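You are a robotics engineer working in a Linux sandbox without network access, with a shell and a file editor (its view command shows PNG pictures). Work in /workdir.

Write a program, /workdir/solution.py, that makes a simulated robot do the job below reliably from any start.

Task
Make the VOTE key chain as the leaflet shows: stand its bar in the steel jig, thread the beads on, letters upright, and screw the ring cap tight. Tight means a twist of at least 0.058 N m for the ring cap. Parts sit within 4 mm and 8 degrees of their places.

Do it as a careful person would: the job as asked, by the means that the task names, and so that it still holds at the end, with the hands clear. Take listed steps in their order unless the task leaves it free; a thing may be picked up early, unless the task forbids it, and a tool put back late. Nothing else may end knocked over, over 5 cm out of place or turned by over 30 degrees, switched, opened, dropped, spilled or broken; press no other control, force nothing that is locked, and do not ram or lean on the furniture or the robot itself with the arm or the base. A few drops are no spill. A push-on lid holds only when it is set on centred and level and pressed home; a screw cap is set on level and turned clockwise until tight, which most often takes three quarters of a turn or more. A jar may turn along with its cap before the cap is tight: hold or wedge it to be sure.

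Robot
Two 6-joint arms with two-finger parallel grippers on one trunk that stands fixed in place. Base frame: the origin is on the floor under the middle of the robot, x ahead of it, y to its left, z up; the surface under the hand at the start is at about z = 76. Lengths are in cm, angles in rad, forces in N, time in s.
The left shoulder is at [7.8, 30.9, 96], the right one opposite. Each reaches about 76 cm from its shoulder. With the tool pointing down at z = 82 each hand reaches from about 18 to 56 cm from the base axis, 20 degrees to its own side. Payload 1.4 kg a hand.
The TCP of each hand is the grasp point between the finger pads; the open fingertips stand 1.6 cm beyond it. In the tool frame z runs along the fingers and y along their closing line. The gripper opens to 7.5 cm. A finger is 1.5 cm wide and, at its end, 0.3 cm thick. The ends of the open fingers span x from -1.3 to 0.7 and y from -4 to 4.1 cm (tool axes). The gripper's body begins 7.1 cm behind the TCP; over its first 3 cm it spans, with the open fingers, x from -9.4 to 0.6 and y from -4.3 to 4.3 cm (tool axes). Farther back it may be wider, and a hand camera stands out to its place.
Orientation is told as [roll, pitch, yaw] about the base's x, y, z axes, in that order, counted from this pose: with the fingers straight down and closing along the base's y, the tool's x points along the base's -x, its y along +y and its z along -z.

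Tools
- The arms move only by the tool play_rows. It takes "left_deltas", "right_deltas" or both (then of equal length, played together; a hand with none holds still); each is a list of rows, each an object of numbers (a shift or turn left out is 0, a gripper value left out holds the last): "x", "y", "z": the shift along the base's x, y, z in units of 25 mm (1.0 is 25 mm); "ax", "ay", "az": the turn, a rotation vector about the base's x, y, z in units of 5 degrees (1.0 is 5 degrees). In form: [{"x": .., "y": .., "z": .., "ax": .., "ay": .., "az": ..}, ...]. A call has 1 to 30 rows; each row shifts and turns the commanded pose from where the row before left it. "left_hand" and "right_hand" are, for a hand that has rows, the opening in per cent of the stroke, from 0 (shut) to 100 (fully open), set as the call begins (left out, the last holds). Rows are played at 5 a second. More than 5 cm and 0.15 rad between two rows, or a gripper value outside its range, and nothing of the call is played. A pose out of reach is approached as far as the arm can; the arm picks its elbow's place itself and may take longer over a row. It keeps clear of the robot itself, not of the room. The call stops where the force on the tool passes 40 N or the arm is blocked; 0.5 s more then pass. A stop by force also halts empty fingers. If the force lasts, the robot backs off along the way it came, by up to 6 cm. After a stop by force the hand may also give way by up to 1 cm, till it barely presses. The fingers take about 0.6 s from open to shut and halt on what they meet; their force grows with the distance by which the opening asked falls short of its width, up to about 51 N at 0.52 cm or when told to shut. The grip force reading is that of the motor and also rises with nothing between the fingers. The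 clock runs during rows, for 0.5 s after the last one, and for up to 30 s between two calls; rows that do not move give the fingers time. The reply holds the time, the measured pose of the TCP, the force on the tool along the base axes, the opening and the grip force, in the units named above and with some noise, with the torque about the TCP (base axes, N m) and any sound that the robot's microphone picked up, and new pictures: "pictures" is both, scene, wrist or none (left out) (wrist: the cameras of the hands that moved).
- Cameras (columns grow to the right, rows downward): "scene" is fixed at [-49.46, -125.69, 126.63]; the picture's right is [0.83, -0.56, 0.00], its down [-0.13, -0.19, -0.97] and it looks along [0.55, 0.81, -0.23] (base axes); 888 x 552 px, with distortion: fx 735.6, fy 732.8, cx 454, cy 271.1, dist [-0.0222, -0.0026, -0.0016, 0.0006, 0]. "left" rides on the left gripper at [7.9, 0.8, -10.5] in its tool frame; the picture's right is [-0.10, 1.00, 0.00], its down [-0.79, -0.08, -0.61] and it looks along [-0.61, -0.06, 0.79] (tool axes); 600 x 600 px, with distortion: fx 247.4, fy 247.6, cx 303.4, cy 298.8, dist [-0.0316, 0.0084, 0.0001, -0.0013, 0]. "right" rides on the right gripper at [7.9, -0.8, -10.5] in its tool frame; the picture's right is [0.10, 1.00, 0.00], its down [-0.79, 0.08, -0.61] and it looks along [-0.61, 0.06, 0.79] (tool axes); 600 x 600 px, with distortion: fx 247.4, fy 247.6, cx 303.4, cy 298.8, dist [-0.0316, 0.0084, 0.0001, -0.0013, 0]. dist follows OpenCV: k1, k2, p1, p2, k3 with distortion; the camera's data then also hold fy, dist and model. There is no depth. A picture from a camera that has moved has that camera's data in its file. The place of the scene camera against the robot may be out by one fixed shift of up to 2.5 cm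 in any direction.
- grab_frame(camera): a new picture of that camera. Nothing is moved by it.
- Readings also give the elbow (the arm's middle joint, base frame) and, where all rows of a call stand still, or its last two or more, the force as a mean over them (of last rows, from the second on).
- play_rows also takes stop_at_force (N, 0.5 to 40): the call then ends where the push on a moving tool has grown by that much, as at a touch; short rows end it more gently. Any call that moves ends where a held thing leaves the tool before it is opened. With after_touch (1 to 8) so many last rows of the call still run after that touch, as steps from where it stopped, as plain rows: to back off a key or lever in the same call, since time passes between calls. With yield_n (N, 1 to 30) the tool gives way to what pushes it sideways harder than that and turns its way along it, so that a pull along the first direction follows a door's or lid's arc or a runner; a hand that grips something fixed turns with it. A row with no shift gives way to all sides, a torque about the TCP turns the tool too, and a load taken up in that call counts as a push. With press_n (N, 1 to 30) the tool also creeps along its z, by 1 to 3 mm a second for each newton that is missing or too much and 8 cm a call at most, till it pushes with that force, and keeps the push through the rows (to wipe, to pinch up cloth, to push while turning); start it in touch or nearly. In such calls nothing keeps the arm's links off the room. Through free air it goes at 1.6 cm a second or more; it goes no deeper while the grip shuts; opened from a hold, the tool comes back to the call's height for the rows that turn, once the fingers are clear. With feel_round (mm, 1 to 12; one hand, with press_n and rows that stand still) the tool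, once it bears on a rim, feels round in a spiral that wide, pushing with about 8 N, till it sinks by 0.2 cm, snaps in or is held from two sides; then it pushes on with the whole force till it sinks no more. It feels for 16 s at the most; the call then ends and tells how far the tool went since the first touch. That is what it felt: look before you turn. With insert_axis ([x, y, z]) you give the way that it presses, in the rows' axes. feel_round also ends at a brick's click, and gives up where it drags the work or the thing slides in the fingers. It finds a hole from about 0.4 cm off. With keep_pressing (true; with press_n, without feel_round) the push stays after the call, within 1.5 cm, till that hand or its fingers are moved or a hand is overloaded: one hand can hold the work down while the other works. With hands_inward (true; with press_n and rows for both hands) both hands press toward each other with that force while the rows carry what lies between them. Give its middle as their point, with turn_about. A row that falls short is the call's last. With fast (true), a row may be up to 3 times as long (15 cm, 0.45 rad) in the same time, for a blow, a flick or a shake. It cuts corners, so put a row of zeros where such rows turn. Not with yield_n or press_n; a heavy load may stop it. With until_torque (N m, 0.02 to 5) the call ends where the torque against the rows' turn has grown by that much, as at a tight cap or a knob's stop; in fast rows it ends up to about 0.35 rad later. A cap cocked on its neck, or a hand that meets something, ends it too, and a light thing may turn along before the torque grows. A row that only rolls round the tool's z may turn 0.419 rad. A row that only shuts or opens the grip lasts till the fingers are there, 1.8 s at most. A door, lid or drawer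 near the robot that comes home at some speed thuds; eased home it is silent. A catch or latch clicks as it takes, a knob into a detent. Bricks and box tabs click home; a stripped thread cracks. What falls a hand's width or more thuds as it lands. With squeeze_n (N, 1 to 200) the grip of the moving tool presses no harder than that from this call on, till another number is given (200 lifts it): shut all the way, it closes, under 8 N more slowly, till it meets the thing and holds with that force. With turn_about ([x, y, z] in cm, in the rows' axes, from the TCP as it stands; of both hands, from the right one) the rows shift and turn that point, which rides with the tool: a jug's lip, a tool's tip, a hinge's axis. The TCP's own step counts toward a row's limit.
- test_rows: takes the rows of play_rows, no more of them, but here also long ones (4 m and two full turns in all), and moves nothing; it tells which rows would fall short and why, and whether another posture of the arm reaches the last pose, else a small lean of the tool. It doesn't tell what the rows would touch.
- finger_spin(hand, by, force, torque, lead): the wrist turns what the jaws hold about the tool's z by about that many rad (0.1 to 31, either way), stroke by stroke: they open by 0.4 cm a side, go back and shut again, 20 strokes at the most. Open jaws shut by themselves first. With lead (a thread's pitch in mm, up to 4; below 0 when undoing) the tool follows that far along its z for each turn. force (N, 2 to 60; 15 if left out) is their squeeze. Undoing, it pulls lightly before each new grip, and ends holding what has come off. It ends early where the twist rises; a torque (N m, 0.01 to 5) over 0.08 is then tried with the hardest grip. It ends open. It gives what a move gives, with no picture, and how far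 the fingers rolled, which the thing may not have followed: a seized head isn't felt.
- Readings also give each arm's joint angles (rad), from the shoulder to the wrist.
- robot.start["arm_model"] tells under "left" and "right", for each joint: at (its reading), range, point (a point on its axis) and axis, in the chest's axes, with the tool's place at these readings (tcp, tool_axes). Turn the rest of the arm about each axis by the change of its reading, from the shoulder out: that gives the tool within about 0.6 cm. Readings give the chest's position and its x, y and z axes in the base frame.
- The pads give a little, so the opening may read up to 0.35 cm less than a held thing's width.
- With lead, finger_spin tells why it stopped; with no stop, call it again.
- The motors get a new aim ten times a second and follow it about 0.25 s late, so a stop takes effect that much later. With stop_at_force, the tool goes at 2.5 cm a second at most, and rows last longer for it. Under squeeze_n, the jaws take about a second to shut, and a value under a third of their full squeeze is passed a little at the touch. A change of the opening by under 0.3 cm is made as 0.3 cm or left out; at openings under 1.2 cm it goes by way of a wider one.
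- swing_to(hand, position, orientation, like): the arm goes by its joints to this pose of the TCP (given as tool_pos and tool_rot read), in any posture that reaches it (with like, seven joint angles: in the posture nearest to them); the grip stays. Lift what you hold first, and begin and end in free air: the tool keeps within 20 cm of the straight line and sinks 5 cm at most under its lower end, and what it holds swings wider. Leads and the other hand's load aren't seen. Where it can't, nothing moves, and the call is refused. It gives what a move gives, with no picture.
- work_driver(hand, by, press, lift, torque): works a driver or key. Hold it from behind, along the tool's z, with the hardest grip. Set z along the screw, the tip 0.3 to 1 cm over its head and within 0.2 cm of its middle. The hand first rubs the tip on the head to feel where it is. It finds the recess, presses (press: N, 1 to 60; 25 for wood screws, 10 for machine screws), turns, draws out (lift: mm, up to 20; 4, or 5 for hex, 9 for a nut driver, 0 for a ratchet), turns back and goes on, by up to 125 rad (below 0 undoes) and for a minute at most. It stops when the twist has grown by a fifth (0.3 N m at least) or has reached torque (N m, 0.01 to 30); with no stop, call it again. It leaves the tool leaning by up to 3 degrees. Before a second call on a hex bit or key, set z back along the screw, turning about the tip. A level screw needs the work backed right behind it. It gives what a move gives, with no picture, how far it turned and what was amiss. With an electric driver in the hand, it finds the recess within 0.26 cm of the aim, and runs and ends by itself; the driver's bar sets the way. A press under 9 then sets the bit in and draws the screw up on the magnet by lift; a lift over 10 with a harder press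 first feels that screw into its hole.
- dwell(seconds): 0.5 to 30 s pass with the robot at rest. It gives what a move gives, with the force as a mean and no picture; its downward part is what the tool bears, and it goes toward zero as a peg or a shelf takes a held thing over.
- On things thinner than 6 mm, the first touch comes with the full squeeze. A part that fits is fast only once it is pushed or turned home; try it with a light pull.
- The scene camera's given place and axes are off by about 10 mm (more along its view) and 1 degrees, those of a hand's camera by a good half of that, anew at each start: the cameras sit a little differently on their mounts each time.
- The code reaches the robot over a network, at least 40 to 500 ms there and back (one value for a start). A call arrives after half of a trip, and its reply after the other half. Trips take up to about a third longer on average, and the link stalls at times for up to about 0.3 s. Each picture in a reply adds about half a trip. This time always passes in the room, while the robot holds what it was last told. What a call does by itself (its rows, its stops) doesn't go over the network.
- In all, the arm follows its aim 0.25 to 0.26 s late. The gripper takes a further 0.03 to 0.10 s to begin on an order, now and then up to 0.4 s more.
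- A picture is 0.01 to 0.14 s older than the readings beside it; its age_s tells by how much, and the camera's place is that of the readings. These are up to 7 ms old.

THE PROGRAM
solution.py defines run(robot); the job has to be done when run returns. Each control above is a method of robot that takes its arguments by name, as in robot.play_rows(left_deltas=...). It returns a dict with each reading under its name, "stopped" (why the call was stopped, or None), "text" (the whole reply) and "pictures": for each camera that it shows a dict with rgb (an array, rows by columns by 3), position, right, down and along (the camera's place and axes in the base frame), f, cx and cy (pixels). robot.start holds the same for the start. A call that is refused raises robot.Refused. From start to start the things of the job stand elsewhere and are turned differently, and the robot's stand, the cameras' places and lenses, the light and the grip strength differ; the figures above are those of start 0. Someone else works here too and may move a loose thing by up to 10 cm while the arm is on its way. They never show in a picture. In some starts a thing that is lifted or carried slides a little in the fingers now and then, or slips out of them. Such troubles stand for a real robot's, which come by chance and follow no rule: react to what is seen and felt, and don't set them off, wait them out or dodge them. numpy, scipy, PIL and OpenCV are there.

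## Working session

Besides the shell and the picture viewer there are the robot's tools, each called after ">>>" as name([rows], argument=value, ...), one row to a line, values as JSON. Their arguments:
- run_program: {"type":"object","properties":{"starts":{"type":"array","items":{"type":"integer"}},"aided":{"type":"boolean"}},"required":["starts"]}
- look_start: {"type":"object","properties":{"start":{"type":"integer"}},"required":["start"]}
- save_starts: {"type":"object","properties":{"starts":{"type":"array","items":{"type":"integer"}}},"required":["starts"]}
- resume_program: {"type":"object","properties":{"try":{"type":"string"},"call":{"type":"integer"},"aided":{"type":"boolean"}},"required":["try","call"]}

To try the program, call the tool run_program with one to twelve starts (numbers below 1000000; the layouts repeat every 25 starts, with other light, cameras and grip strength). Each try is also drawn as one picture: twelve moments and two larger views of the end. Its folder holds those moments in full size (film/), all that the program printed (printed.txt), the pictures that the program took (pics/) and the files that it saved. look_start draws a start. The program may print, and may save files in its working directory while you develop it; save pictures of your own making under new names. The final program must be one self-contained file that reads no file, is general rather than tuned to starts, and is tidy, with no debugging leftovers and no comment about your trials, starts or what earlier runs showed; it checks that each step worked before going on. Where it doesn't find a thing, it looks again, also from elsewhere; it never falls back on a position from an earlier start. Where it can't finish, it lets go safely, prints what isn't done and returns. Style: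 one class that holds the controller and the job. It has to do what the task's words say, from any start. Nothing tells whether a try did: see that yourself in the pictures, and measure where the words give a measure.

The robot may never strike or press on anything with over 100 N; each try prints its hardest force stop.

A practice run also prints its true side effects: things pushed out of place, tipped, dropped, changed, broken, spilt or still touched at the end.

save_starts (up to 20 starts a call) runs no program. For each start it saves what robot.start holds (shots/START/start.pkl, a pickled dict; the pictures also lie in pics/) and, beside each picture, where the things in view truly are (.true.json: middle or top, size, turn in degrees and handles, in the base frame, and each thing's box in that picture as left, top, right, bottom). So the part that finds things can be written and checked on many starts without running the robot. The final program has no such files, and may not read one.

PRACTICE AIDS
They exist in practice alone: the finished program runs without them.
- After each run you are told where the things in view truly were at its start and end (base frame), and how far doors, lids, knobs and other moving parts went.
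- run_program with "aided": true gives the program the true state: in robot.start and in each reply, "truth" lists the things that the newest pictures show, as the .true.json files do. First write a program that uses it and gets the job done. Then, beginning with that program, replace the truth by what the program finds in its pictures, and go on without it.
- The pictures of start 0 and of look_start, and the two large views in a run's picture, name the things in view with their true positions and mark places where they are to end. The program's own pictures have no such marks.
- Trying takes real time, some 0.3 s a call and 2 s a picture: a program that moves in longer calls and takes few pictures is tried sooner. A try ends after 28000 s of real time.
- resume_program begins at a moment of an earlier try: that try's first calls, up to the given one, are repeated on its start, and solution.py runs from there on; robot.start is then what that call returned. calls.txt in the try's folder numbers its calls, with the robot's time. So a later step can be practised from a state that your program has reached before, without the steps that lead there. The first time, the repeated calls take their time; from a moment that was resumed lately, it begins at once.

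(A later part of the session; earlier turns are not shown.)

View /workdir/tmp/a.jpg

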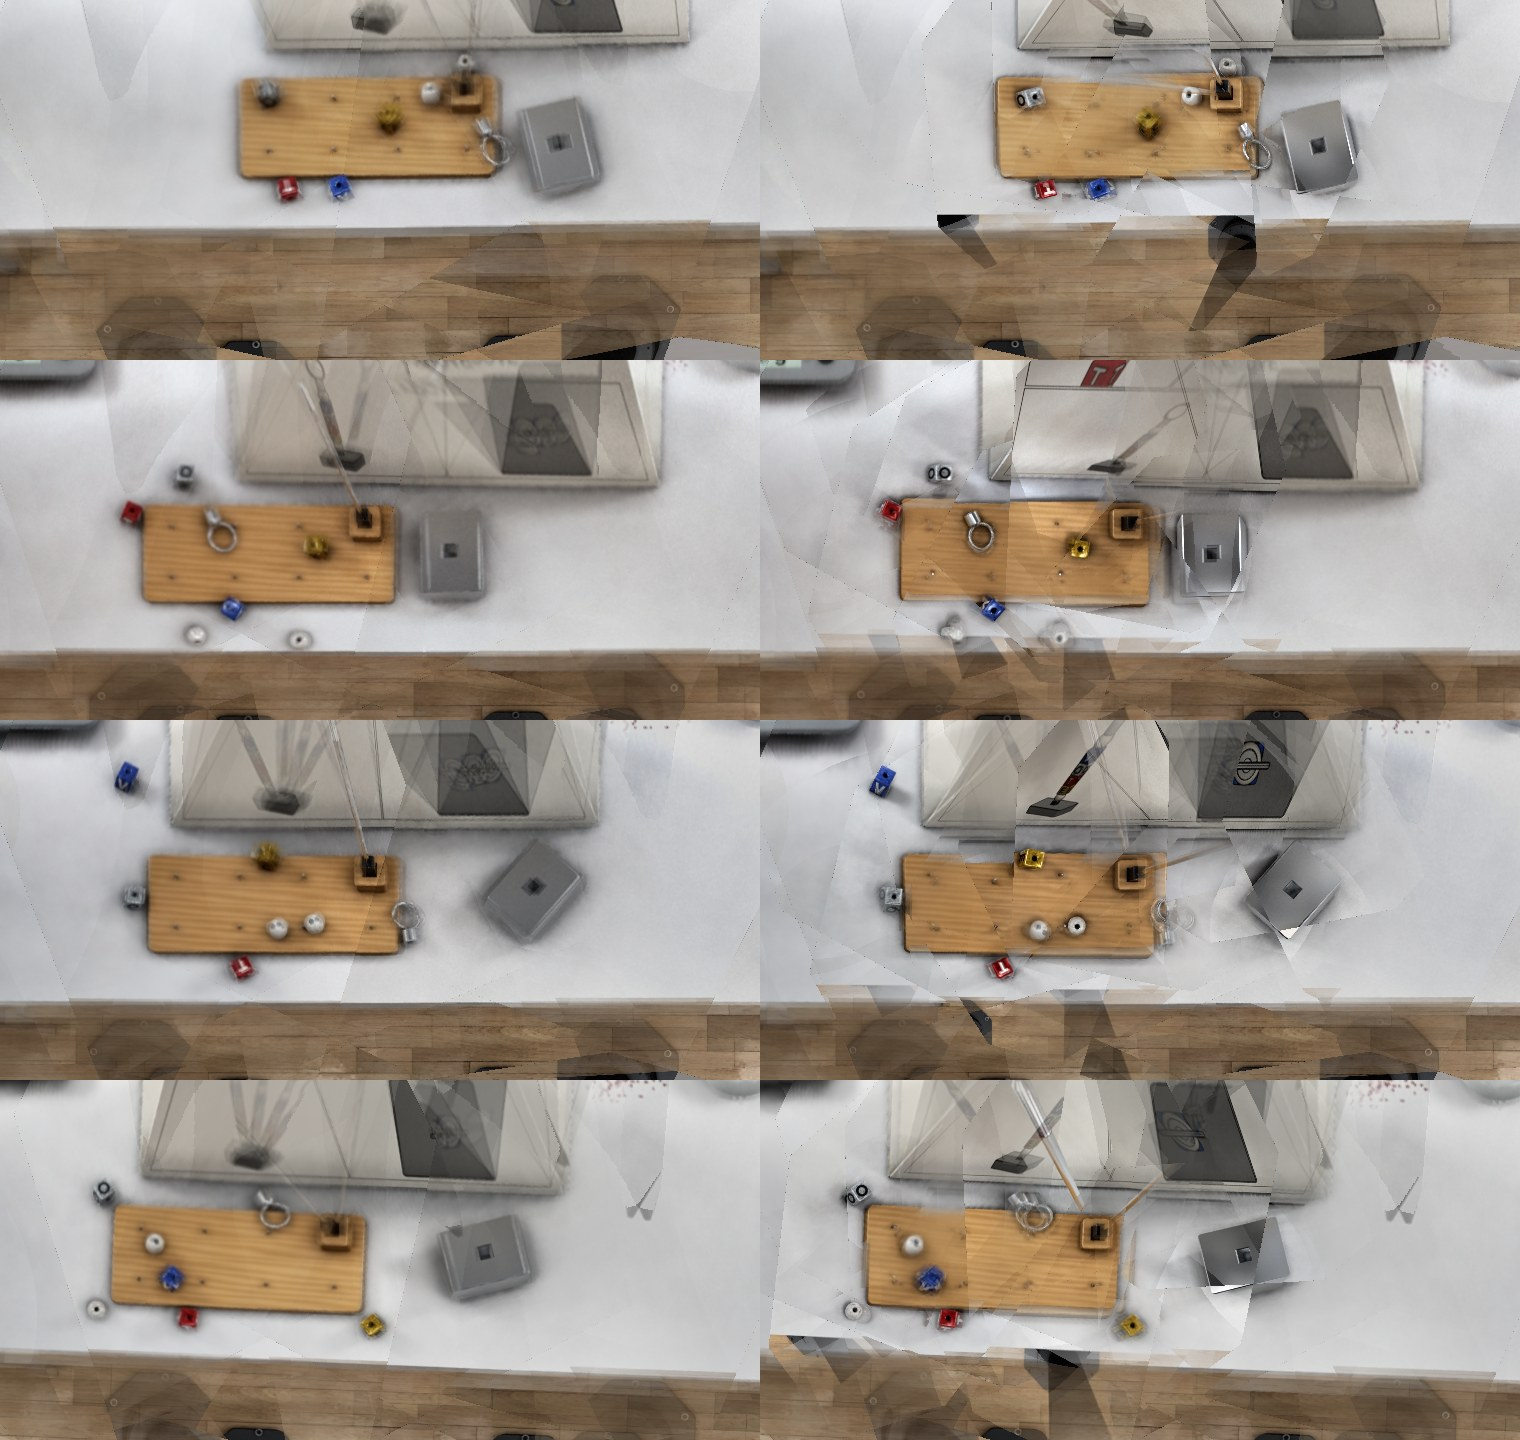

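```bash
cd /workdir; ls dev runs; wc -l dev/p*.py; cat dev/build.sh
```

```text
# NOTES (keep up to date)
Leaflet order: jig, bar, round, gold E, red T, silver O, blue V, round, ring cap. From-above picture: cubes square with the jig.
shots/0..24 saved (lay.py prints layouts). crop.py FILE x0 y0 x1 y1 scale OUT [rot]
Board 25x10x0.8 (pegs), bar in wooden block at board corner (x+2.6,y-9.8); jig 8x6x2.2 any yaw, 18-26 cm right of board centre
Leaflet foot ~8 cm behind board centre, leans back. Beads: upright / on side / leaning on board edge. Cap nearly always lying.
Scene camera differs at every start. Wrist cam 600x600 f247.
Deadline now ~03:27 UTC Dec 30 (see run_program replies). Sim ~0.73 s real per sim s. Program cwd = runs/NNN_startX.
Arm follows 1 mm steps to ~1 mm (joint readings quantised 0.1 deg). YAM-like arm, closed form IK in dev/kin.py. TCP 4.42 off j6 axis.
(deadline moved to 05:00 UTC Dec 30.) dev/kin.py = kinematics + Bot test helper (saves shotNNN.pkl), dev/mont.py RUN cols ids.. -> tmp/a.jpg
Reported wrist-cam poses are ~0.5-1 cm / 2-4 deg off. Truth 'box' is not usable for PnP. Wrist pics: gripper fills lower half (view rotated 180).
Leaflet leans back; beads/cap can be close to it -> pitch tool forward (fingers' straight side faces camera, tool +x).
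dev:
__pycache__
ba.py
build.sh
cal.py
errfit.py
fing.py
kin.py
main.py
mont.py
off.py
p1.py
p2.py
p3.py
p4.py
truecam.py
zoom.py

runs:
003_start0
004_start3
005_start22
005_start4
006_start4
007_start10
007_start13
007_start14
007_start17
007_start2
007_start6
007_start7
007_start8
  305 dev/p1.py
  289 dev/p2.py
   68 dev/p3.py
  243 dev/p4.py
  905 total
cd /workdir/dev; cat p1.py p2.py p3.py p4.py $(ls p5.py p6.py p7.py 2>/dev/null) > main.py; python3 -c "import main"
```

```bash
cd /workdir; cat dev/p1.py
```

```text
"""Assembles the VOTE key chain: bar into the jig, six beads on, ring cap screwed tight.

Lengths are in cm and angles in rad. A pose is a 4 x 4 matrix in the base frame.
"""
import functools
import itertools
from types import SimpleNamespace as Record

import cv2
import numpy as np
from scipy import ndimage
from scipy.optimize import least_squares, minimize
from scipy.spatial import distance
from scipy.spatial.transform import Rotation

HANDS = ("right", "left")
OTHER = {"right": "left", "left": "right"}
SIDE = {"right": -1.0, "left": 1.0}
UP = np.array([0.0, 0.0, 1.0])
DOWN = np.diag([-1.0, 1.0, -1.0])
rad = np.radians
norm = np.linalg.norm

# The arms: link lengths, the wrist's centre in the tool frame and the joints' ranges.
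UPPER_ARM, FOREARM, FOREARM_BEND, WRIST_LINK, SHOULDER_OUT = 26.4, 25.225, 0.2402, 7.4, 2.0
WRIST = np.array([-4.42, 0.0, -16.63])
JOINT_LOW = np.array([-1.7, -1.536, 0.42, -1.536, -1.536, -2.059])
JOINT_HIGH = np.array([1.7, 2.059, 3.054, 1.536, 1.536, 2.059])
# How far an arm's errors may go: six joint offsets, two wrist sags, the camera's turn and shift.
ARM_ERROR = np.r_[rad([1.5, 0.5, 0.5, 2.0, 2.0, 1.5, 0.2, 0.3]), rad([0.5] * 3), [0.35] * 3]
WRIST_SAG = rad([0.4, 0.8])
# A finger in the tool frame: z, its back edge's x, its front edge's x and its thickness there.
FINGER = np.array([[1.6, -0.45, 0.55, 0.3], [1.0, -0.85, 0.8, 0.4], [0.0, -1.6, 0.85, 0.55], [-1.3, -2.5, 0.95, 0.85],
                   [-4.8, -5.2, 1.25, 2.5], [-6.2, -9.4, 1.3, 2.5]])
STROKE = 7.5
TABLE = 76.0
# Where the right and the left hand look from at first: x, y, z, and yaw and pitch in degrees.
SCAN = [((36, -30, 97, 0, 20), (34, 30, 97, 0, 20)), ((43, -24, 95, 60, 10), (42, 22, 95, -65, 12)),
        ((41, -32, 94, -20, 3), (41, 4, 95, -20, 25)), ((41, -16, 94, 5, 8), (40, 16, 94, -10, 5)),
        ((41, -2, 95, 20, 22), (41, 30, 94, 25, 3)), ((39, 8, 95, 70, 30), (33, 40, 95, -35, 40)),
        ((34, -20, 95, -25, 40), (38, 20, 96, 35, 35))]


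# ---------------------------------------------------------------- geometry

def rot(vector):
    return cv2.Rodrigues(np.asarray(vector, float))[0]


def rotvec(R):
    return Rotation.from_matrix(R).as_rotvec()


def rx(angle):
    return rot([angle, 0.0, 0.0])


def ry(angle):
    return rot([0.0, angle, 0.0])


def rz(angle):
    return rot([0.0, 0.0, angle])


def pose(R=None, p=(0.0, 0.0, 0.0)):
    T = np.eye(4)
    if R is not None:
        T[:3, :3] = R
    T[:3, 3] = p
    return T


def inv(T):
    return pose(T[:3, :3].T, -T[:3, :3].T @ T[:3, 3])


def apply(T, points):
    return np.asarray(points, float) @ T[:3, :3].T + T[:3, 3]


def unit(v):
    return v / (norm(v, axis=-1, keepdims=True) + 1e-12)


def shifted(T, by):
    return pose(T[:3, :3], T[:3, 3] + by)


def nudged(T, step):
    """T turned about its own origin by step[:3] and shifted by step[3:]."""
    return pose(rot(step[:3]) @ T[:3, :3], T[:3, 3] + step[3:])


def between(A, B):
    """The step that nudges A onto B."""
    return np.r_[rotvec(B[:3, :3] @ A[:3, :3].T), B[:3, 3] - A[:3, 3]]


def aim(yaw, pitch):
    """The tool's axes, leaning by pitch from straight down with its fingers toward yaw."""
    return rz(yaw) @ ry(-pitch) @ DOWN


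def wrap(angle, period=2 * np.pi):
    return (angle + period / 2) % period - period / 2


def heading(v):
    return np.arctan2(v[1], v[0])


def angle_between(a, b):
    return np.arccos(np.clip(unit(a) @ unit(b), -1.0, 1.0))


def turn_onto(a, b):
    """The smallest rotation that takes direction a to direction b."""
    return rot(unit(np.cross(a, b)) * angle_between(a, b))


# ---------------------------------------------------------------- the arms

def shoulder(hand):
    return np.array([6.0, 30.0 * SIDE[hand], 96.0])


def joints_for(T, hand):
    """The joint angles that put the tool at T, or None beyond the arm's length."""
    wrist = apply(T, WRIST) - shoulder(hand)
    swing = heading(wrist)
    M = rz(-swing) @ T[:3, :3] @ DOWN
    slope = np.pi + np.arctan2(M[0, 2], M[2, 2])
    out = np.hypot(wrist[0], wrist[1]) - SHOULDER_OUT - WRIST_LINK * np.sin(slope)
    up = wrist[2] - WRIST_LINK * np.cos(slope)
    cosine = (out ** 2 + up ** 2 - UPPER_ARM ** 2 - FOREARM ** 2) / (2 * UPPER_ARM * FOREARM)
    if abs(cosine) > 1:
        return None
    bend = np.arccos(cosine)
    lift = np.arctan2(out, up) - np.arctan2(FOREARM * np.sin(bend), UPPER_ARM + FOREARM * cosine)
    elbow = bend + FOREARM_BEND
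    return np.array([swing, lift, elbow, slope - lift - elbow,
                     np.arcsin(np.clip(-M[1, 2], -1, 1)), -np.arctan2(M[1, 0], M[1, 1])])


def arm_chain(q, hand):
    """The shoulder, elbow, forearm's end and wrist centre, and the tool's pose, at these joint angles."""
    Z = rz(q[0])
    slopes = np.array([np.pi / 2, q[1], q[1] + q[2] - FOREARM_BEND, q[1] + q[2] + q[3]])
    lengths = np.array([SHOULDER_OUT, UPPER_ARM, FOREARM, WRIST_LINK])
    links = np.c_[lengths * np.sin(slopes), np.zeros(4), lengths * np.cos(slopes)]
    points = shoulder(hand) + np.cumsum(links, axis=0) @ Z.T
    R = Z @ ry(slopes[3] - np.pi) @ rx(q[4]) @ rz(-q[5]) @ DOWN
    return points, pose(R, points[3] - R @ WRIST)


def joint_margin(T, hand):
    """How far the nearest joint is from its end with the tool at T; negative out of reach."""
    q = joints_for(T, hand)
    return -1.0 if q is None else min((q - JOINT_LOW).min(), (JOINT_HIGH - q).min())


def joint_error(q, hand, error):
    """What the joints truly stand beyond their readings: offsets, and the wrist's sag under the hand."""
    points, T = arm_chain(q, hand)
    weight = apply(T, [-4.4, 0.0, -11.0])
    Z = rz(q[0])
    side_axis = (Z @ ry(q[1] + q[2] + q[3] - np.pi))[:, 0]
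    torques = np.array([np.cross(0.07 * weight + 0.06 * points[3] - 0.13 * points[2], -UP) @ Z[:, 1],
                        np.cross(0.07 * (weight - points[3]), -UP) @ side_axis])
    return error[:6] + np.r_[0.0, 0.0, 0.0, torques * (WRIST_SAG + error[6:8]), 0.0]


def reading_pose(reply, hand):
    return pose(Rotation.from_euler("xyz", reply[hand + "_tool_rot"]).as_matrix() @ DOWN, reply[hand + "_tool_pos"])


# ---------------------------------------------------------------- cameras

def camera_pose(picture):
    u, _, v = np.linalg.svd(np.array([picture["right"], picture["down"], picture["along"]], float).T)
    return pose(u @ v, picture["position"])


def lens_of(picture):
    K = np.array([[picture["f"], 0, picture["cx"]], [0, picture.get("fy", picture["f"]), picture["cy"]], [0, 0, 1.0]])
    return K, np.array(picture.get("dist", np.zeros(5)), float)


def to_pixels(view, local):
    """Pixels of points given in the camera's frame; points behind it land far outside the picture."""
    K, (k1, k2, p1, p2, _) = view.lens
    depth = np.maximum(local[..., 2], 1e-3)
    x, y = np.clip(local[..., 0] / depth, -3, 3), np.clip(local[..., 1] / depth, -3, 3)
    r2 = x * x + y * y
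    radial = 1 + r2 * (k1 + k2 * r2)
    u = x * radial + 2 * p1 * x * y + p2 * (r2 + 2 * x * x)
    v = y * radial + 2 * p2 * x * y + p1 * (r2 + 2 * y * y)
    return np.stack([K[0, 0] * u + K[0, 2], K[1, 1] * v + K[1, 2]], axis=-1)


def project(view, points):
    return to_pixels(view, (np.asarray(points, float) - view.T[:3, 3]) @ view.T[:3, :3])


def rays(view, pixels):
    """Unit rays through pixels, in the camera's frame."""
    flat = cv2.undistortPoints(np.asarray(pixels, float).reshape(-1, 1, 2), *view.lens)[:, 0]
    return unit(np.c_[flat, np.ones(len(flat))])


def sample(image, pixels):
    """The image's values at any array of pixels, read between them; 0 outside."""
    flat = pixels.reshape(-1, 2).astype(np.float32)
    count = len(flat)
    flat = np.pad(flat, ((0, -count % 256), (0, 0))).reshape(-1, 256, 2)
    values = cv2.remap(image, flat, None, cv2.INTER_LINEAR)
    return values.reshape((-1,) + image.shape[2:])[:count].reshape(pixels.shape[:-1] + image.shape[2:])


def find_features(view):
    sift = cv2.SIFT_create(1300, contrastThreshold=0.015, enable_precise_upscale=True)
    grey = cv2.cvtColor(view.rgb, cv2.COLOR_RGB2GRAY)
    points, descriptors = sift.detectAndCompute(grey, cv2.erode(np.uint8(view.clear > 0.5), np.ones((19, 19))))
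    if len(points) < 8:
        return None
    return rays(view, [k.pt for k in points]), np.sqrt(descriptors / descriptors.sum(1, keepdims=True))


def match_features(a, b):
    """The rays of the features that two views share, or None where they share too few."""
    if a.features is None or b.features is None or norm(a.T[:3, 3] - b.T[:3, 3]) < 1.5:
        return None
    alike = a.features[1] @ b.features[1].T
    rows, best, back = np.arange(len(alike)), alike.argmax(1), alike.argmax(0)
    first = alike[rows, best]
    alike[rows, best] = 0
    good = (back[best] == rows) & (1 - first < 0.6 * (1 - alike.max(1)))
    return (a.features[0][good], b.features[0][best[good]]) if good.sum() >= 12 else None


def epipolar(Ta, Tb, rays_a, rays_b):
    """By how many pixels paired rays miss each other, and how nudging either camera changes that."""
    a, b, base = rays_a @ Ta[:3, :3].T, rays_b @ Tb[:3, :3].T, Tb[:3, 3] - Ta[:3, 3]
    normal, ta, bt = np.cross(a, b), np.cross(base, a), np.cross(b, base)
    scale = np.sqrt((ta ** 2).sum(1) + (bt ** 2).sum(1) + 1e-4)[:, None]
    miss = (normal @ base)[:, None] / scale
    by_shift = (normal - miss * (np.cross(a, ta) + np.cross(bt, b)) / scale) / scale
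    return 250 * miss[:, 0], 250 * np.hstack([np.cross(a, bt) / scale, -by_shift, np.cross(b, ta) / scale, by_shift])


def robust_normal(miss, slope, spread):
    """Normal equations that discount misses well over spread."""
    weight = 1 / (1 + (miss / spread) ** 2) ** 2 / (2 * spread) ** 2
    return slope.T @ (slope * weight[:, None]), slope.T @ (weight * miss)


def expected_camera(view, error):
    """Where an arm with these errors holds the camera of a view."""
    tool = arm_chain(view.q + joint_error(view.q, view.hand, error), view.hand)[1]
    return tool @ nudged(view.mount, error[8:])


def adjust(views, pairs, errors, spreads):
    """Bundle adjustment: refines the views' poses and both arms' errors, in place."""
    count, size = len(views), len(ARM_ERROR)
    trust = np.r_[[rad(0.1)] * 3, [0.06] * 3] ** -2
    start = {hand: 6 * count + size * k for k, hand in enumerate(HANDS)}
    for spread in spreads:
        H, g = np.zeros((6 * count + 2 * size,) * 2), np.zeros(6 * count + 2 * size)
        for i, j, rays_i, rays_j in pairs:
            block, pull = robust_normal(*epipolar(views[i].T, views[j].T, rays_i, rays_j), spread)
            at = np.r_[6 * i:6 * i + 6, 6 * j:6 * j + 6]
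            H[np.ix_(at, at)] += block
            g[at] += pull
        for i, view in enumerate(views):
            error = errors[view.hand]
            expected = expected_camera(view, error)
            slope = [between(expected, expected_camera(view, error + 1e-4 * e)) / 1e-4 for e in np.eye(size)]
            J = np.hstack([np.eye(6), -np.array(slope).T])
            at = np.r_[6 * i:6 * i + 6, start[view.hand]:start[view.hand] + size]
            H[np.ix_(at, at)] += J.T @ (J * trust[:, None])
            g[at] += J.T @ (trust * between(expected, view.T))
        for hand in HANDS:
            at = np.arange(start[hand], start[hand] + size)
            H[at, at] += ARM_ERROR ** -2
            g[at] += errors[hand] / ARM_ERROR ** 2
        step = -np.linalg.solve(H, g)
        for i, view in enumerate(views):
            view.T = nudged(view.T, step[6 * i:6 * i + 6])
        for hand in HANDS:
            errors[hand] = errors[hand] + step[start[hand]:start[hand] + size]


def locate(view, links):
    """Refines one view's pose, from where the arm holds it, against views that are located already."""
    expected, trust = view.T, np.r_[[rad(0.2)] * 3, [0.1] * 3] ** -2
    for spread in (6, 3, 1.5, 1, 0.6, 0.5, 0.5):
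        H, g = np.diag(trust), trust * between(expected, view.T)
        for known, (rays_new, rays_known) in links:
            miss, slope = epipolar(view.T, known.T, rays_new, rays_known)
            block, pull = robust_normal(miss, slope[:, :6], spread)
            H, g = H + block, g + pull
        view.T = nudged(view.T, -np.linalg.solve(H, g))
```

```bash
cd /workdir; cat dev/p2.py
```

```text
# ---------------------------------------------------------------- the parts
# A bead's frame lies in its middle with z up its hole, the bar's and the cap's under their feet with the ring in
# the xz plane, and the board's and the jig's in the middle of their tops with x along them.

CUBE, BALL, BALL_HALF, BORE = 0.8, 0.87, 0.7, 0.27
BOARD, JIG, SOCKET = (25.0, 10.0, 0.8), (8.0, 6.0, 2.2), 0.7
FOOT, BAR_LENGTH, SHAFT = (1.2, 1.2, 2.4), 12.8, 0.2
BARREL, BARREL_LENGTH, RING, RING_HEIGHT, WIRE = 0.65, 1.4, 1.38, 2.8, 0.12
# Boxes (middle, size) that cover each kind of part.
SOLIDS = {"cube": [((0, 0, 0), (1.64, 1.64, 1.64))], "round": [((0, 0, 0), (1.6, 1.6, 1.5))],
          "jig": [((0, 0, -JIG[2] / 2), JIG)],
          "bar": [((0, 0, FOOT[2] / 2), FOOT), ((0, 0, BAR_LENGTH / 2), (0.5, 0.5, BAR_LENGTH))],
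          "cap": [((0, 0, 0.7), (1.3, 1.3, 1.4)), ((0, 0, RING_HEIGHT), (3.0, 0.25, 3.0))]}
# The letters' outlines, anticlockwise, and whether they are lighter (1) or darker (-1) than their beads.
OVAL = np.array([(np.cos(a), np.sin(a)) for a in np.arange(12) * np.pi / 6])
LETTERS = {
    "T": (1, [[(-.12, -.5), (.12, -.5), (.12, .3), (.45, .3), (.45, .5), (-.45, .5), (-.45, .3), (-.12, .3)]]),
    "V": (1, [[(-.12, -.5), (.12, -.5), (.5, .5), (.27, .5), (0, -.22), (-.27, .5), (-.5, .5)]]),
    "E": (-1, [[(-.36, -.5), (.36, -.5), (.36, -.3), (-.14, -.3), (-.14, -.1), (.3, -.1), (.3, .1), (-.14, .1),
                (-.14, .3), (.36, .3), (.36, .5), (-.36, .5)]]),
    "O": (-1, [OVAL * 0.54, OVAL[::-1] * 0.32])}


def kind_of(name):
    return "cube" if name in LETTERS else name.split()[-1]


def corners_of(name):
    signs = np.array(list(itertools.product((-0.5, 0.5), (-0.5, 0.5), np.linspace(-0.5, 0.5, 5))))
    return np.vstack([signs * size + centre for centre, size in SOLIDS[kind_of(name)]])


# A model is a function of the eye's place in the part's frame. It gives the edges seen from there, as rows of
# point, direction, weight of "lighter on its left" and weight of "an edge either way".

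def edge(a, b, gap, light=0.0, plain=1.0):
    a, b = np.asarray(a, float), np.asarray(b, float)
    count = max(1, round(norm(b - a) / gap))
    along = (np.arange(count)[:, None] + 0.5) / count
    return np.hstack([a + along * (b - a), np.tile(np.r_[(b - a) / count, light, plain], (count, 1))])


def outline(points, gap, light=0.0, plain=1.0):
    return np.vstack([edge(a, b, gap, light, plain) for a, b in zip(points, np.roll(points, -1, axis=0))])


def circle(centre, axis, radius, count, light=0.0, plain=1.0):
    """A circle, anticlockwise as seen from where axis points."""
    axis = unit(np.asarray(axis, float))
    u = unit(np.cross(axis, [0.31, 0.83, 0.47]))
    v = np.cross(axis, u)
    angles = np.arange(count)[:, None] * 2 * np.pi / count
    spokes, ways = np.cos(angles) * u + np.sin(angles) * v, np.cos(angles) * v - np.sin(angles) * u
    return np.hstack([centre + radius * spokes, ways * radius * 2 * np.pi / count, np.tile([light, plain], (count, 1))])


def box_edges(eye, centre, size, gap, light=0.0, inner=0.4, rounding=0.0):
    """A box's outline, and with less weight the edges between two faces in view."""
    half, centre, rows = np.array(size) / 2, np.array(centre, float), []
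    for k, (i, j) in enumerate(((1, 2), (2, 0), (0, 1))):
        for si, sj in itertools.product((-1, 1), repeat=2):
            seen = int(si * (eye[i] - centre[i]) > half[i]) + int(sj * (eye[j] - centre[j]) > half[j])
            if seen:
                middle, way = centre.copy(), np.eye(3)[k] * (half[k] - rounding)
                middle[[i, j]] += si * (half[i] - 0.3 * rounding), sj * (half[j] - 0.3 * rounding)
                way *= np.sign(np.cross(way, centre - middle) @ (eye - middle))
                rows.append(edge(middle - way, middle + way, gap, *((light, 1 - abs(light)) if seen == 1 else (0, inner))))
    return rows


def rod_edges(eye, low, high, radius, gap):
    """The two sides of a round rod on the z axis."""
    side = radius * unit(np.cross(UP, eye))
    return [edge(s * side + low * UP, s * side + high * UP, gap) for s in (-1, 1)]


@functools.cache
def cube_faces(letter):
    """Each face's normal and the edges of what is on it."""
    light, loops = LETTERS[letter]
    faces = [(s * UP, circle(s * (CUBE - 0.04) * UP, s * UP, BORE, 10, -1.5, 0.0)) for s in (-1, 1)]
    for k in range(4):
        R = rz(k * np.pi / 2)
        strokes = [outline(np.c_[np.full(len(loop), CUBE), loop] @ R.T, 0.2, light, 0.0) for loop in loops]
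        faces.append((R[:, 0], np.vstack(strokes)))
    return faces


def cube_model(letter, eye):
    faces = [rows for normal, rows in cube_faces(letter) if normal @ unit(eye - CUBE * normal) > 0.2]
    return np.vstack(faces + box_edges(eye, (0, 0, 0), [2 * CUBE] * 3, 0.28, rounding=0.1))


def round_model(eye):
    rim = circle(np.zeros(3), eye, BALL, 32)
    rows = [rim[np.abs(rim[:, 2]) < BALL_HALF]]
    for s in (-1, 1):
        flat = circle(s * BALL_HALF * UP, s * UP, np.sqrt(BALL ** 2 - BALL_HALF ** 2), 16)
        rows.append(flat[(flat[:, :2] @ eye[:2] + flat[:, 2] * eye[2]) * np.sign(s * eye[2]) < 0])
        if s * unit(eye)[2] > 0.25:
            rows.append(circle(s * (BALL_HALF - 0.05) * UP, s * UP, BORE, 12, -2.0, 0.0))
    return np.vstack(rows)


def cap_model(eye):
    wire = circle(RING_HEIGHT * UP, (0, 1, 0), RING, 28)
    wire = wire[wire[:, 2] > BARREL_LENGTH + 0.1]
    rows = rod_edges(eye, 0.05, BARREL_LENGTH - 0.05, BARREL, 0.25)
    for s in (-1, 1):
        side = wire.copy()
        side[:, :3] += s * WIRE * unit(np.cross(wire[:, 3:6], eye - wire[:, :3]))
        side[:, 7] = 0.7
        rows.append(side)
    for z, outward in ((0.0, -1), (BARREL_LENGTH, 1)):
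        rim = circle(z * UP, UP, BARREL - 0.03, 16)
        rows.append(rim if outward * (eye[2] - z) > 0 else rim[rim[:, :2] @ eye[:2] > 0])
    if unit(eye)[2] < -0.25:
        rows.append(circle(np.zeros(3), -UP, 0.25, 8, -1.0, 0.0))
    return np.vstack(rows)


def bar_model(hidden, eye, covered=FOOT[2]):
    """The bar with its foot hidden up to that height, and its shaft up to covered."""
    rows = rod_edges(eye, covered + 0.2, BAR_LENGTH - 0.15, SHAFT, 0.4)
    tip = circle((BAR_LENGTH - SHAFT) * UP, eye - BAR_LENGTH * UP, SHAFT, 12, 0.0, 2.0)
    rows.append(tip[tip[:, 2] > BAR_LENGTH - SHAFT])
    if hidden < FOOT[2]:
        size = (FOOT[0], FOOT[1], FOOT[2] - hidden)
        rows += box_edges(eye, (0, 0, (hidden + FOOT[2]) / 2), size, 0.2, -0.9, 0.1, 0.04)
    return np.vstack(rows)


def jig_model(eye, empty=True):
    rows = box_edges(eye, (0, 0, -JIG[2] / 2), JIG, 0.5, inner=1.0, rounding=0.12)
    rows = [part for part in rows if part[:, 2].max() > -0.2]
    square = SOCKET * np.array([(1, 1, 0), (-1, 1, 0), (-1, -1, 0), (1, -1, 0)])
    return np.vstack(rows + [outline(square, 0.25, -1.5, 0.5)] * empty)


def board_model(eye):
    return np.vstack(box_edges(eye, (0, 0, -BOARD[2] / 2), BOARD, 0.6, inner=0.6, rounding=0.1))


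def model_of(name):
    if name in LETTERS:
        return functools.partial(cube_model, name)
    return {"round": round_model, "cap": cap_model, "jig": jig_model, "bar": functools.partial(bar_model, 0.0)}[kind_of(name)]


# ---------------------------------------------------------------- fitting models to pictures

def close_up(view, centre, reach, blur, masked=True):
    """A view's surroundings of centre, squarely seen, as a field of edge directions blurred by blur."""
    eye = view.T[:3, 3]
    far = norm(centre - eye)
    pixel = far / view.lens[0][0, 0]
    step = max(blur / 1.5, pixel / 1.6)
    z = unit(centre - eye)
    x = unit(np.cross(view.T[:3, 1], z))
    y = np.cross(z, x)
    grid = np.arange(-int(reach / step), int(reach / step) + 1) * step
    pixels = project(view, centre + grid[None, :, None] * x + grid[:, None, None] * y).astype(np.float32)
    source = view.rgb if step < 1.2 * pixel else cv2.GaussianBlur(view.rgb, (0, 0), 0.5 * step / pixel)
    image = cv2.remap(source, pixels, None, cv2.INTER_CUBIC).astype(np.float32)
    clear = cv2.remap(view.clear if masked else np.ones_like(view.clear), pixels, None, cv2.INTER_NEAREST)
    clear = cv2.erode(clear, np.ones((3, 3), np.uint8))
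    if clear.mean() < 0.15:
        return None
    soft = max(0.45 * blur, 0.45 * pixel)
    image = cv2.GaussianBlur(image / (image[clear > 0].mean() + 10), (0, 0), soft / step)
    gx, gy = (cv2.Sobel(image, cv2.CV_32F, *d, scale=np.hypot(soft, pixel) * 2.5 / 8 / step) for d in ((1, 0), (0, 1)))
    xx, yy, xy = (cv2.transform(a * b, np.full((1, 3), 1 / 3)) for a, b in ((gx, gx), (gy, gy), (gx, gy)))
    strength = np.sqrt(xx + yy) + 1e-6
    lx, ly = (cv2.transform(g, np.array([[0.3, 0.5, 0.2]])) for g in (gx, gy))
    plain, signed = clear / (strength * (strength + 0.15)), clear / (np.hypot(lx, ly) + 0.2)
    field = cv2.merge([(xx - yy) * plain, 2 * xy * plain, lx * signed, ly * signed])
    if blur > pixel:
        field = cv2.GaussianBlur(field, (0, 0), 0.6 * blur / step)
    return Record(field=field, clear=clear, eye=eye, axes=np.array([x, y, z]), focal=far / step,
                  middle=(len(grid) - 1) / 2, weight=1 / (far + 5))


def agreement(model, patches, T, Rs, ps):
    """How well the model agrees with the close-ups, from about -1 to 1, at each of many poses near T."""
    total, mass = np.zeros(len(ps)), 1e-9
    for patch in patches:
        rows = model(apply(inv(T), patch.eye))
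        local = (apply(T, rows[:, :3]) - patch.eye) @ patch.axes.T
        way = rows[:, 3:6] @ (patch.axes @ T[:3, :3]).T
        flat = way[:, :2] - way[:, 2:] * local[:, :2] / local[:, 2:]
        length = norm(flat, axis=1) + 1e-9
        nx, ny = flat[:, 1] / length, -flat[:, 0] / length
        mix = np.c_[rows[:, 7] * (nx * nx - ny * ny), rows[:, 7] * 2 * nx * ny, rows[:, 6] * nx, rows[:, 6] * ny]
        spots = np.float32(rows[:, :3]) @ np.float32(patch.axes @ Rs).transpose(0, 2, 1)
        spots += np.float32((ps - patch.eye) @ patch.axes.T)[:, None]
        pixels = spots[..., :2] * (np.float32(patch.focal) / spots[..., 2:]) + np.float32(patch.middle)
        values = cv2.remap(patch.field, pixels, None, cv2.INTER_LINEAR)
        total += patch.weight * (values.reshape(len(ps), -1) @ np.float32(mix * length[:, None]).ravel())
        seen = sample(patch.clear, local[:, :2] * patch.focal / local[:, 2:] + patch.middle)
        mass += patch.weight * (length * (np.abs(rows[:, 6]) + rows[:, 7])) @ (0.15 + 0.85 * seen)
    return total / mass


def climb(model, patches, T, pivot, spread, rounds=6, count=64):
    """Searches near T, turning about the model's point pivot; spread is 6 x 6, its columns the likely steps."""
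    random, cover = np.random.default_rng(0), spread @ spread.T
    weights = np.log(count / 4 + 0.5) - np.log(np.arange(1, count // 4 + 1))
    weights /= weights.sum()
    for _ in range(rounds):
        steps = random.standard_normal((count // 2, 6)) @ np.linalg.cholesky(cover + 1e-10 * np.eye(6)).T
        steps = np.vstack([steps, -steps])
        Rs = Rotation.from_rotvec(steps[:, :3]).as_matrix() @ T[:3, :3]
        ps = apply(T, pivot) + steps[:, 3:] - Rs @ pivot
        best = steps[np.argsort(-agreement(model, patches, T, Rs, ps))[:count // 4]]
        cover = 0.35 * cover + 0.65 * (best.T * weights) @ best
        T = nudged(T @ pose(p=pivot), weights @ best) @ pose(p=-pivot)
    return T, agreement(model, patches, T, T[None, :3, :3], T[None, :3, 3])[0]


def close_ups(views, centre, reach, blur, masked=True):
    return [patch for view in views if (patch := close_up(view, centre, reach, blur, masked))]


def fit(model, views, T, blurs=(0.2, 0.1, 0.05), free=(1, 1, 1, 1, 1, 1), masked=True):
    """The model's pose near T and its agreement there. free scales the search's three turns and three shifts."""
    points = model(apply(inv(T), views[0].T[:3, 3]))[:, :3]
    pivot = (points.min(0) + points.max(0)) / 2
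    size, score = norm(points - pivot, axis=1).max(), -1.0
    free = np.diag(free) if np.ndim(free) == 1 else free
    for blur in blurs:
        patches = close_ups(views, apply(T, pivot), 1.15 * size + 4 * blur + 0.3, blur, masked)
        spread = np.diag(np.repeat([0.9 * blur / size, 0.8 * blur], 3)) @ free
        T, score = climb(model, patches, T, pivot, spread, 9 if blur == blurs[-1] else 6)
    return T, score


def best_of(model, views, centre, turns, shifts, blur, keep, pivot=(0, 0, 0), reach=3.0):
    """The few best poses that have one of these rotations and the pivot at one of these shifts from centre."""
    patches, found = close_ups(views, centre, reach, blur), []
    for R in turns:
        T = pose(R, centre - R @ pivot)
        scores = agreement(model, patches, T, np.broadcast_to(R, (len(shifts), 3, 3)), T[:3, 3] + shifts)
        found.append((scores.max(), shifted(T, shifts[scores.argmax()])))
    return [T for _, T in sorted(found, key=lambda pair: -pair[0])[:keep]]


def grid_of(reach, step, heights=(0.0,)):
    line = np.arange(-reach, reach + 1e-6, step)
    return np.array(list(itertools.product(line, line, heights)))


def views_of(views, centre, count, reach=1.0):
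    """The nearest views that show centre unhidden, from sides as different as there are."""
    ring = centre + reach * np.vstack([np.zeros(3), np.eye(3)[:2], -np.eye(3)[:2]])
    options = [view for view in views if sample(view.clear, project(view, ring)).mean() > 0.7]
    chosen = []
    while options and len(chosen) < count:
        def cost(view):
            sight = view.T[:3, 3] - centre
            apart = min([angle_between(sight, other.T[:3, 3] - centre) for other in chosen] + [0.5])
            return np.log(norm(sight)) - apart + 2 * max(0.0, 0.45 - unit(sight)[2])
        chosen.append(options.pop(int(np.argmin([cost(view) for view in options]))))
    return chosen


def plan_view(views, low, high, height, step, share=0.5):
    """The plane at this height from above (rows along x), white balanced, and the place of each of its pixels."""
    xs, ys = np.arange(low[0], high[0], step), np.arange(low[1], high[1], step)
    places = np.stack(np.broadcast_arrays(xs[:, None], ys[None, :], height), axis=-1)
    layers, merits = [], []
    for view in views:
        pixels = project(view, places).astype(np.float32)
        sight = view.T[:3, 3] - places
        far = norm(sight, axis=-1)
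        merit = cv2.remap(view.clear, pixels, None, cv2.INTER_NEAREST) * (sight[..., 2] / far) ** 3 / far ** 2
        layers.append(cv2.remap(view.rgb, pixels, None, cv2.INTER_LINEAR) / white_of(view))
        merits.append(np.float32(merit))
    merits = np.array(merits)
    merits = np.where(merits >= share * merits.max(0), merits, 0) + 1e-12
    return sum(layer * merit[..., None] for layer, merit in zip(layers, merits)) / merits.sum(0)[..., None], places


def white_of(view):
    """The colour that the bench and the leaflet have in a view."""
    colours = view.rgb[::6, ::6][view.clear[::6, ::6] > 0].astype(np.float32)
    light = colours.min(1)
    return np.median(colours[light >= np.percentile(light, 70)], axis=0)
```

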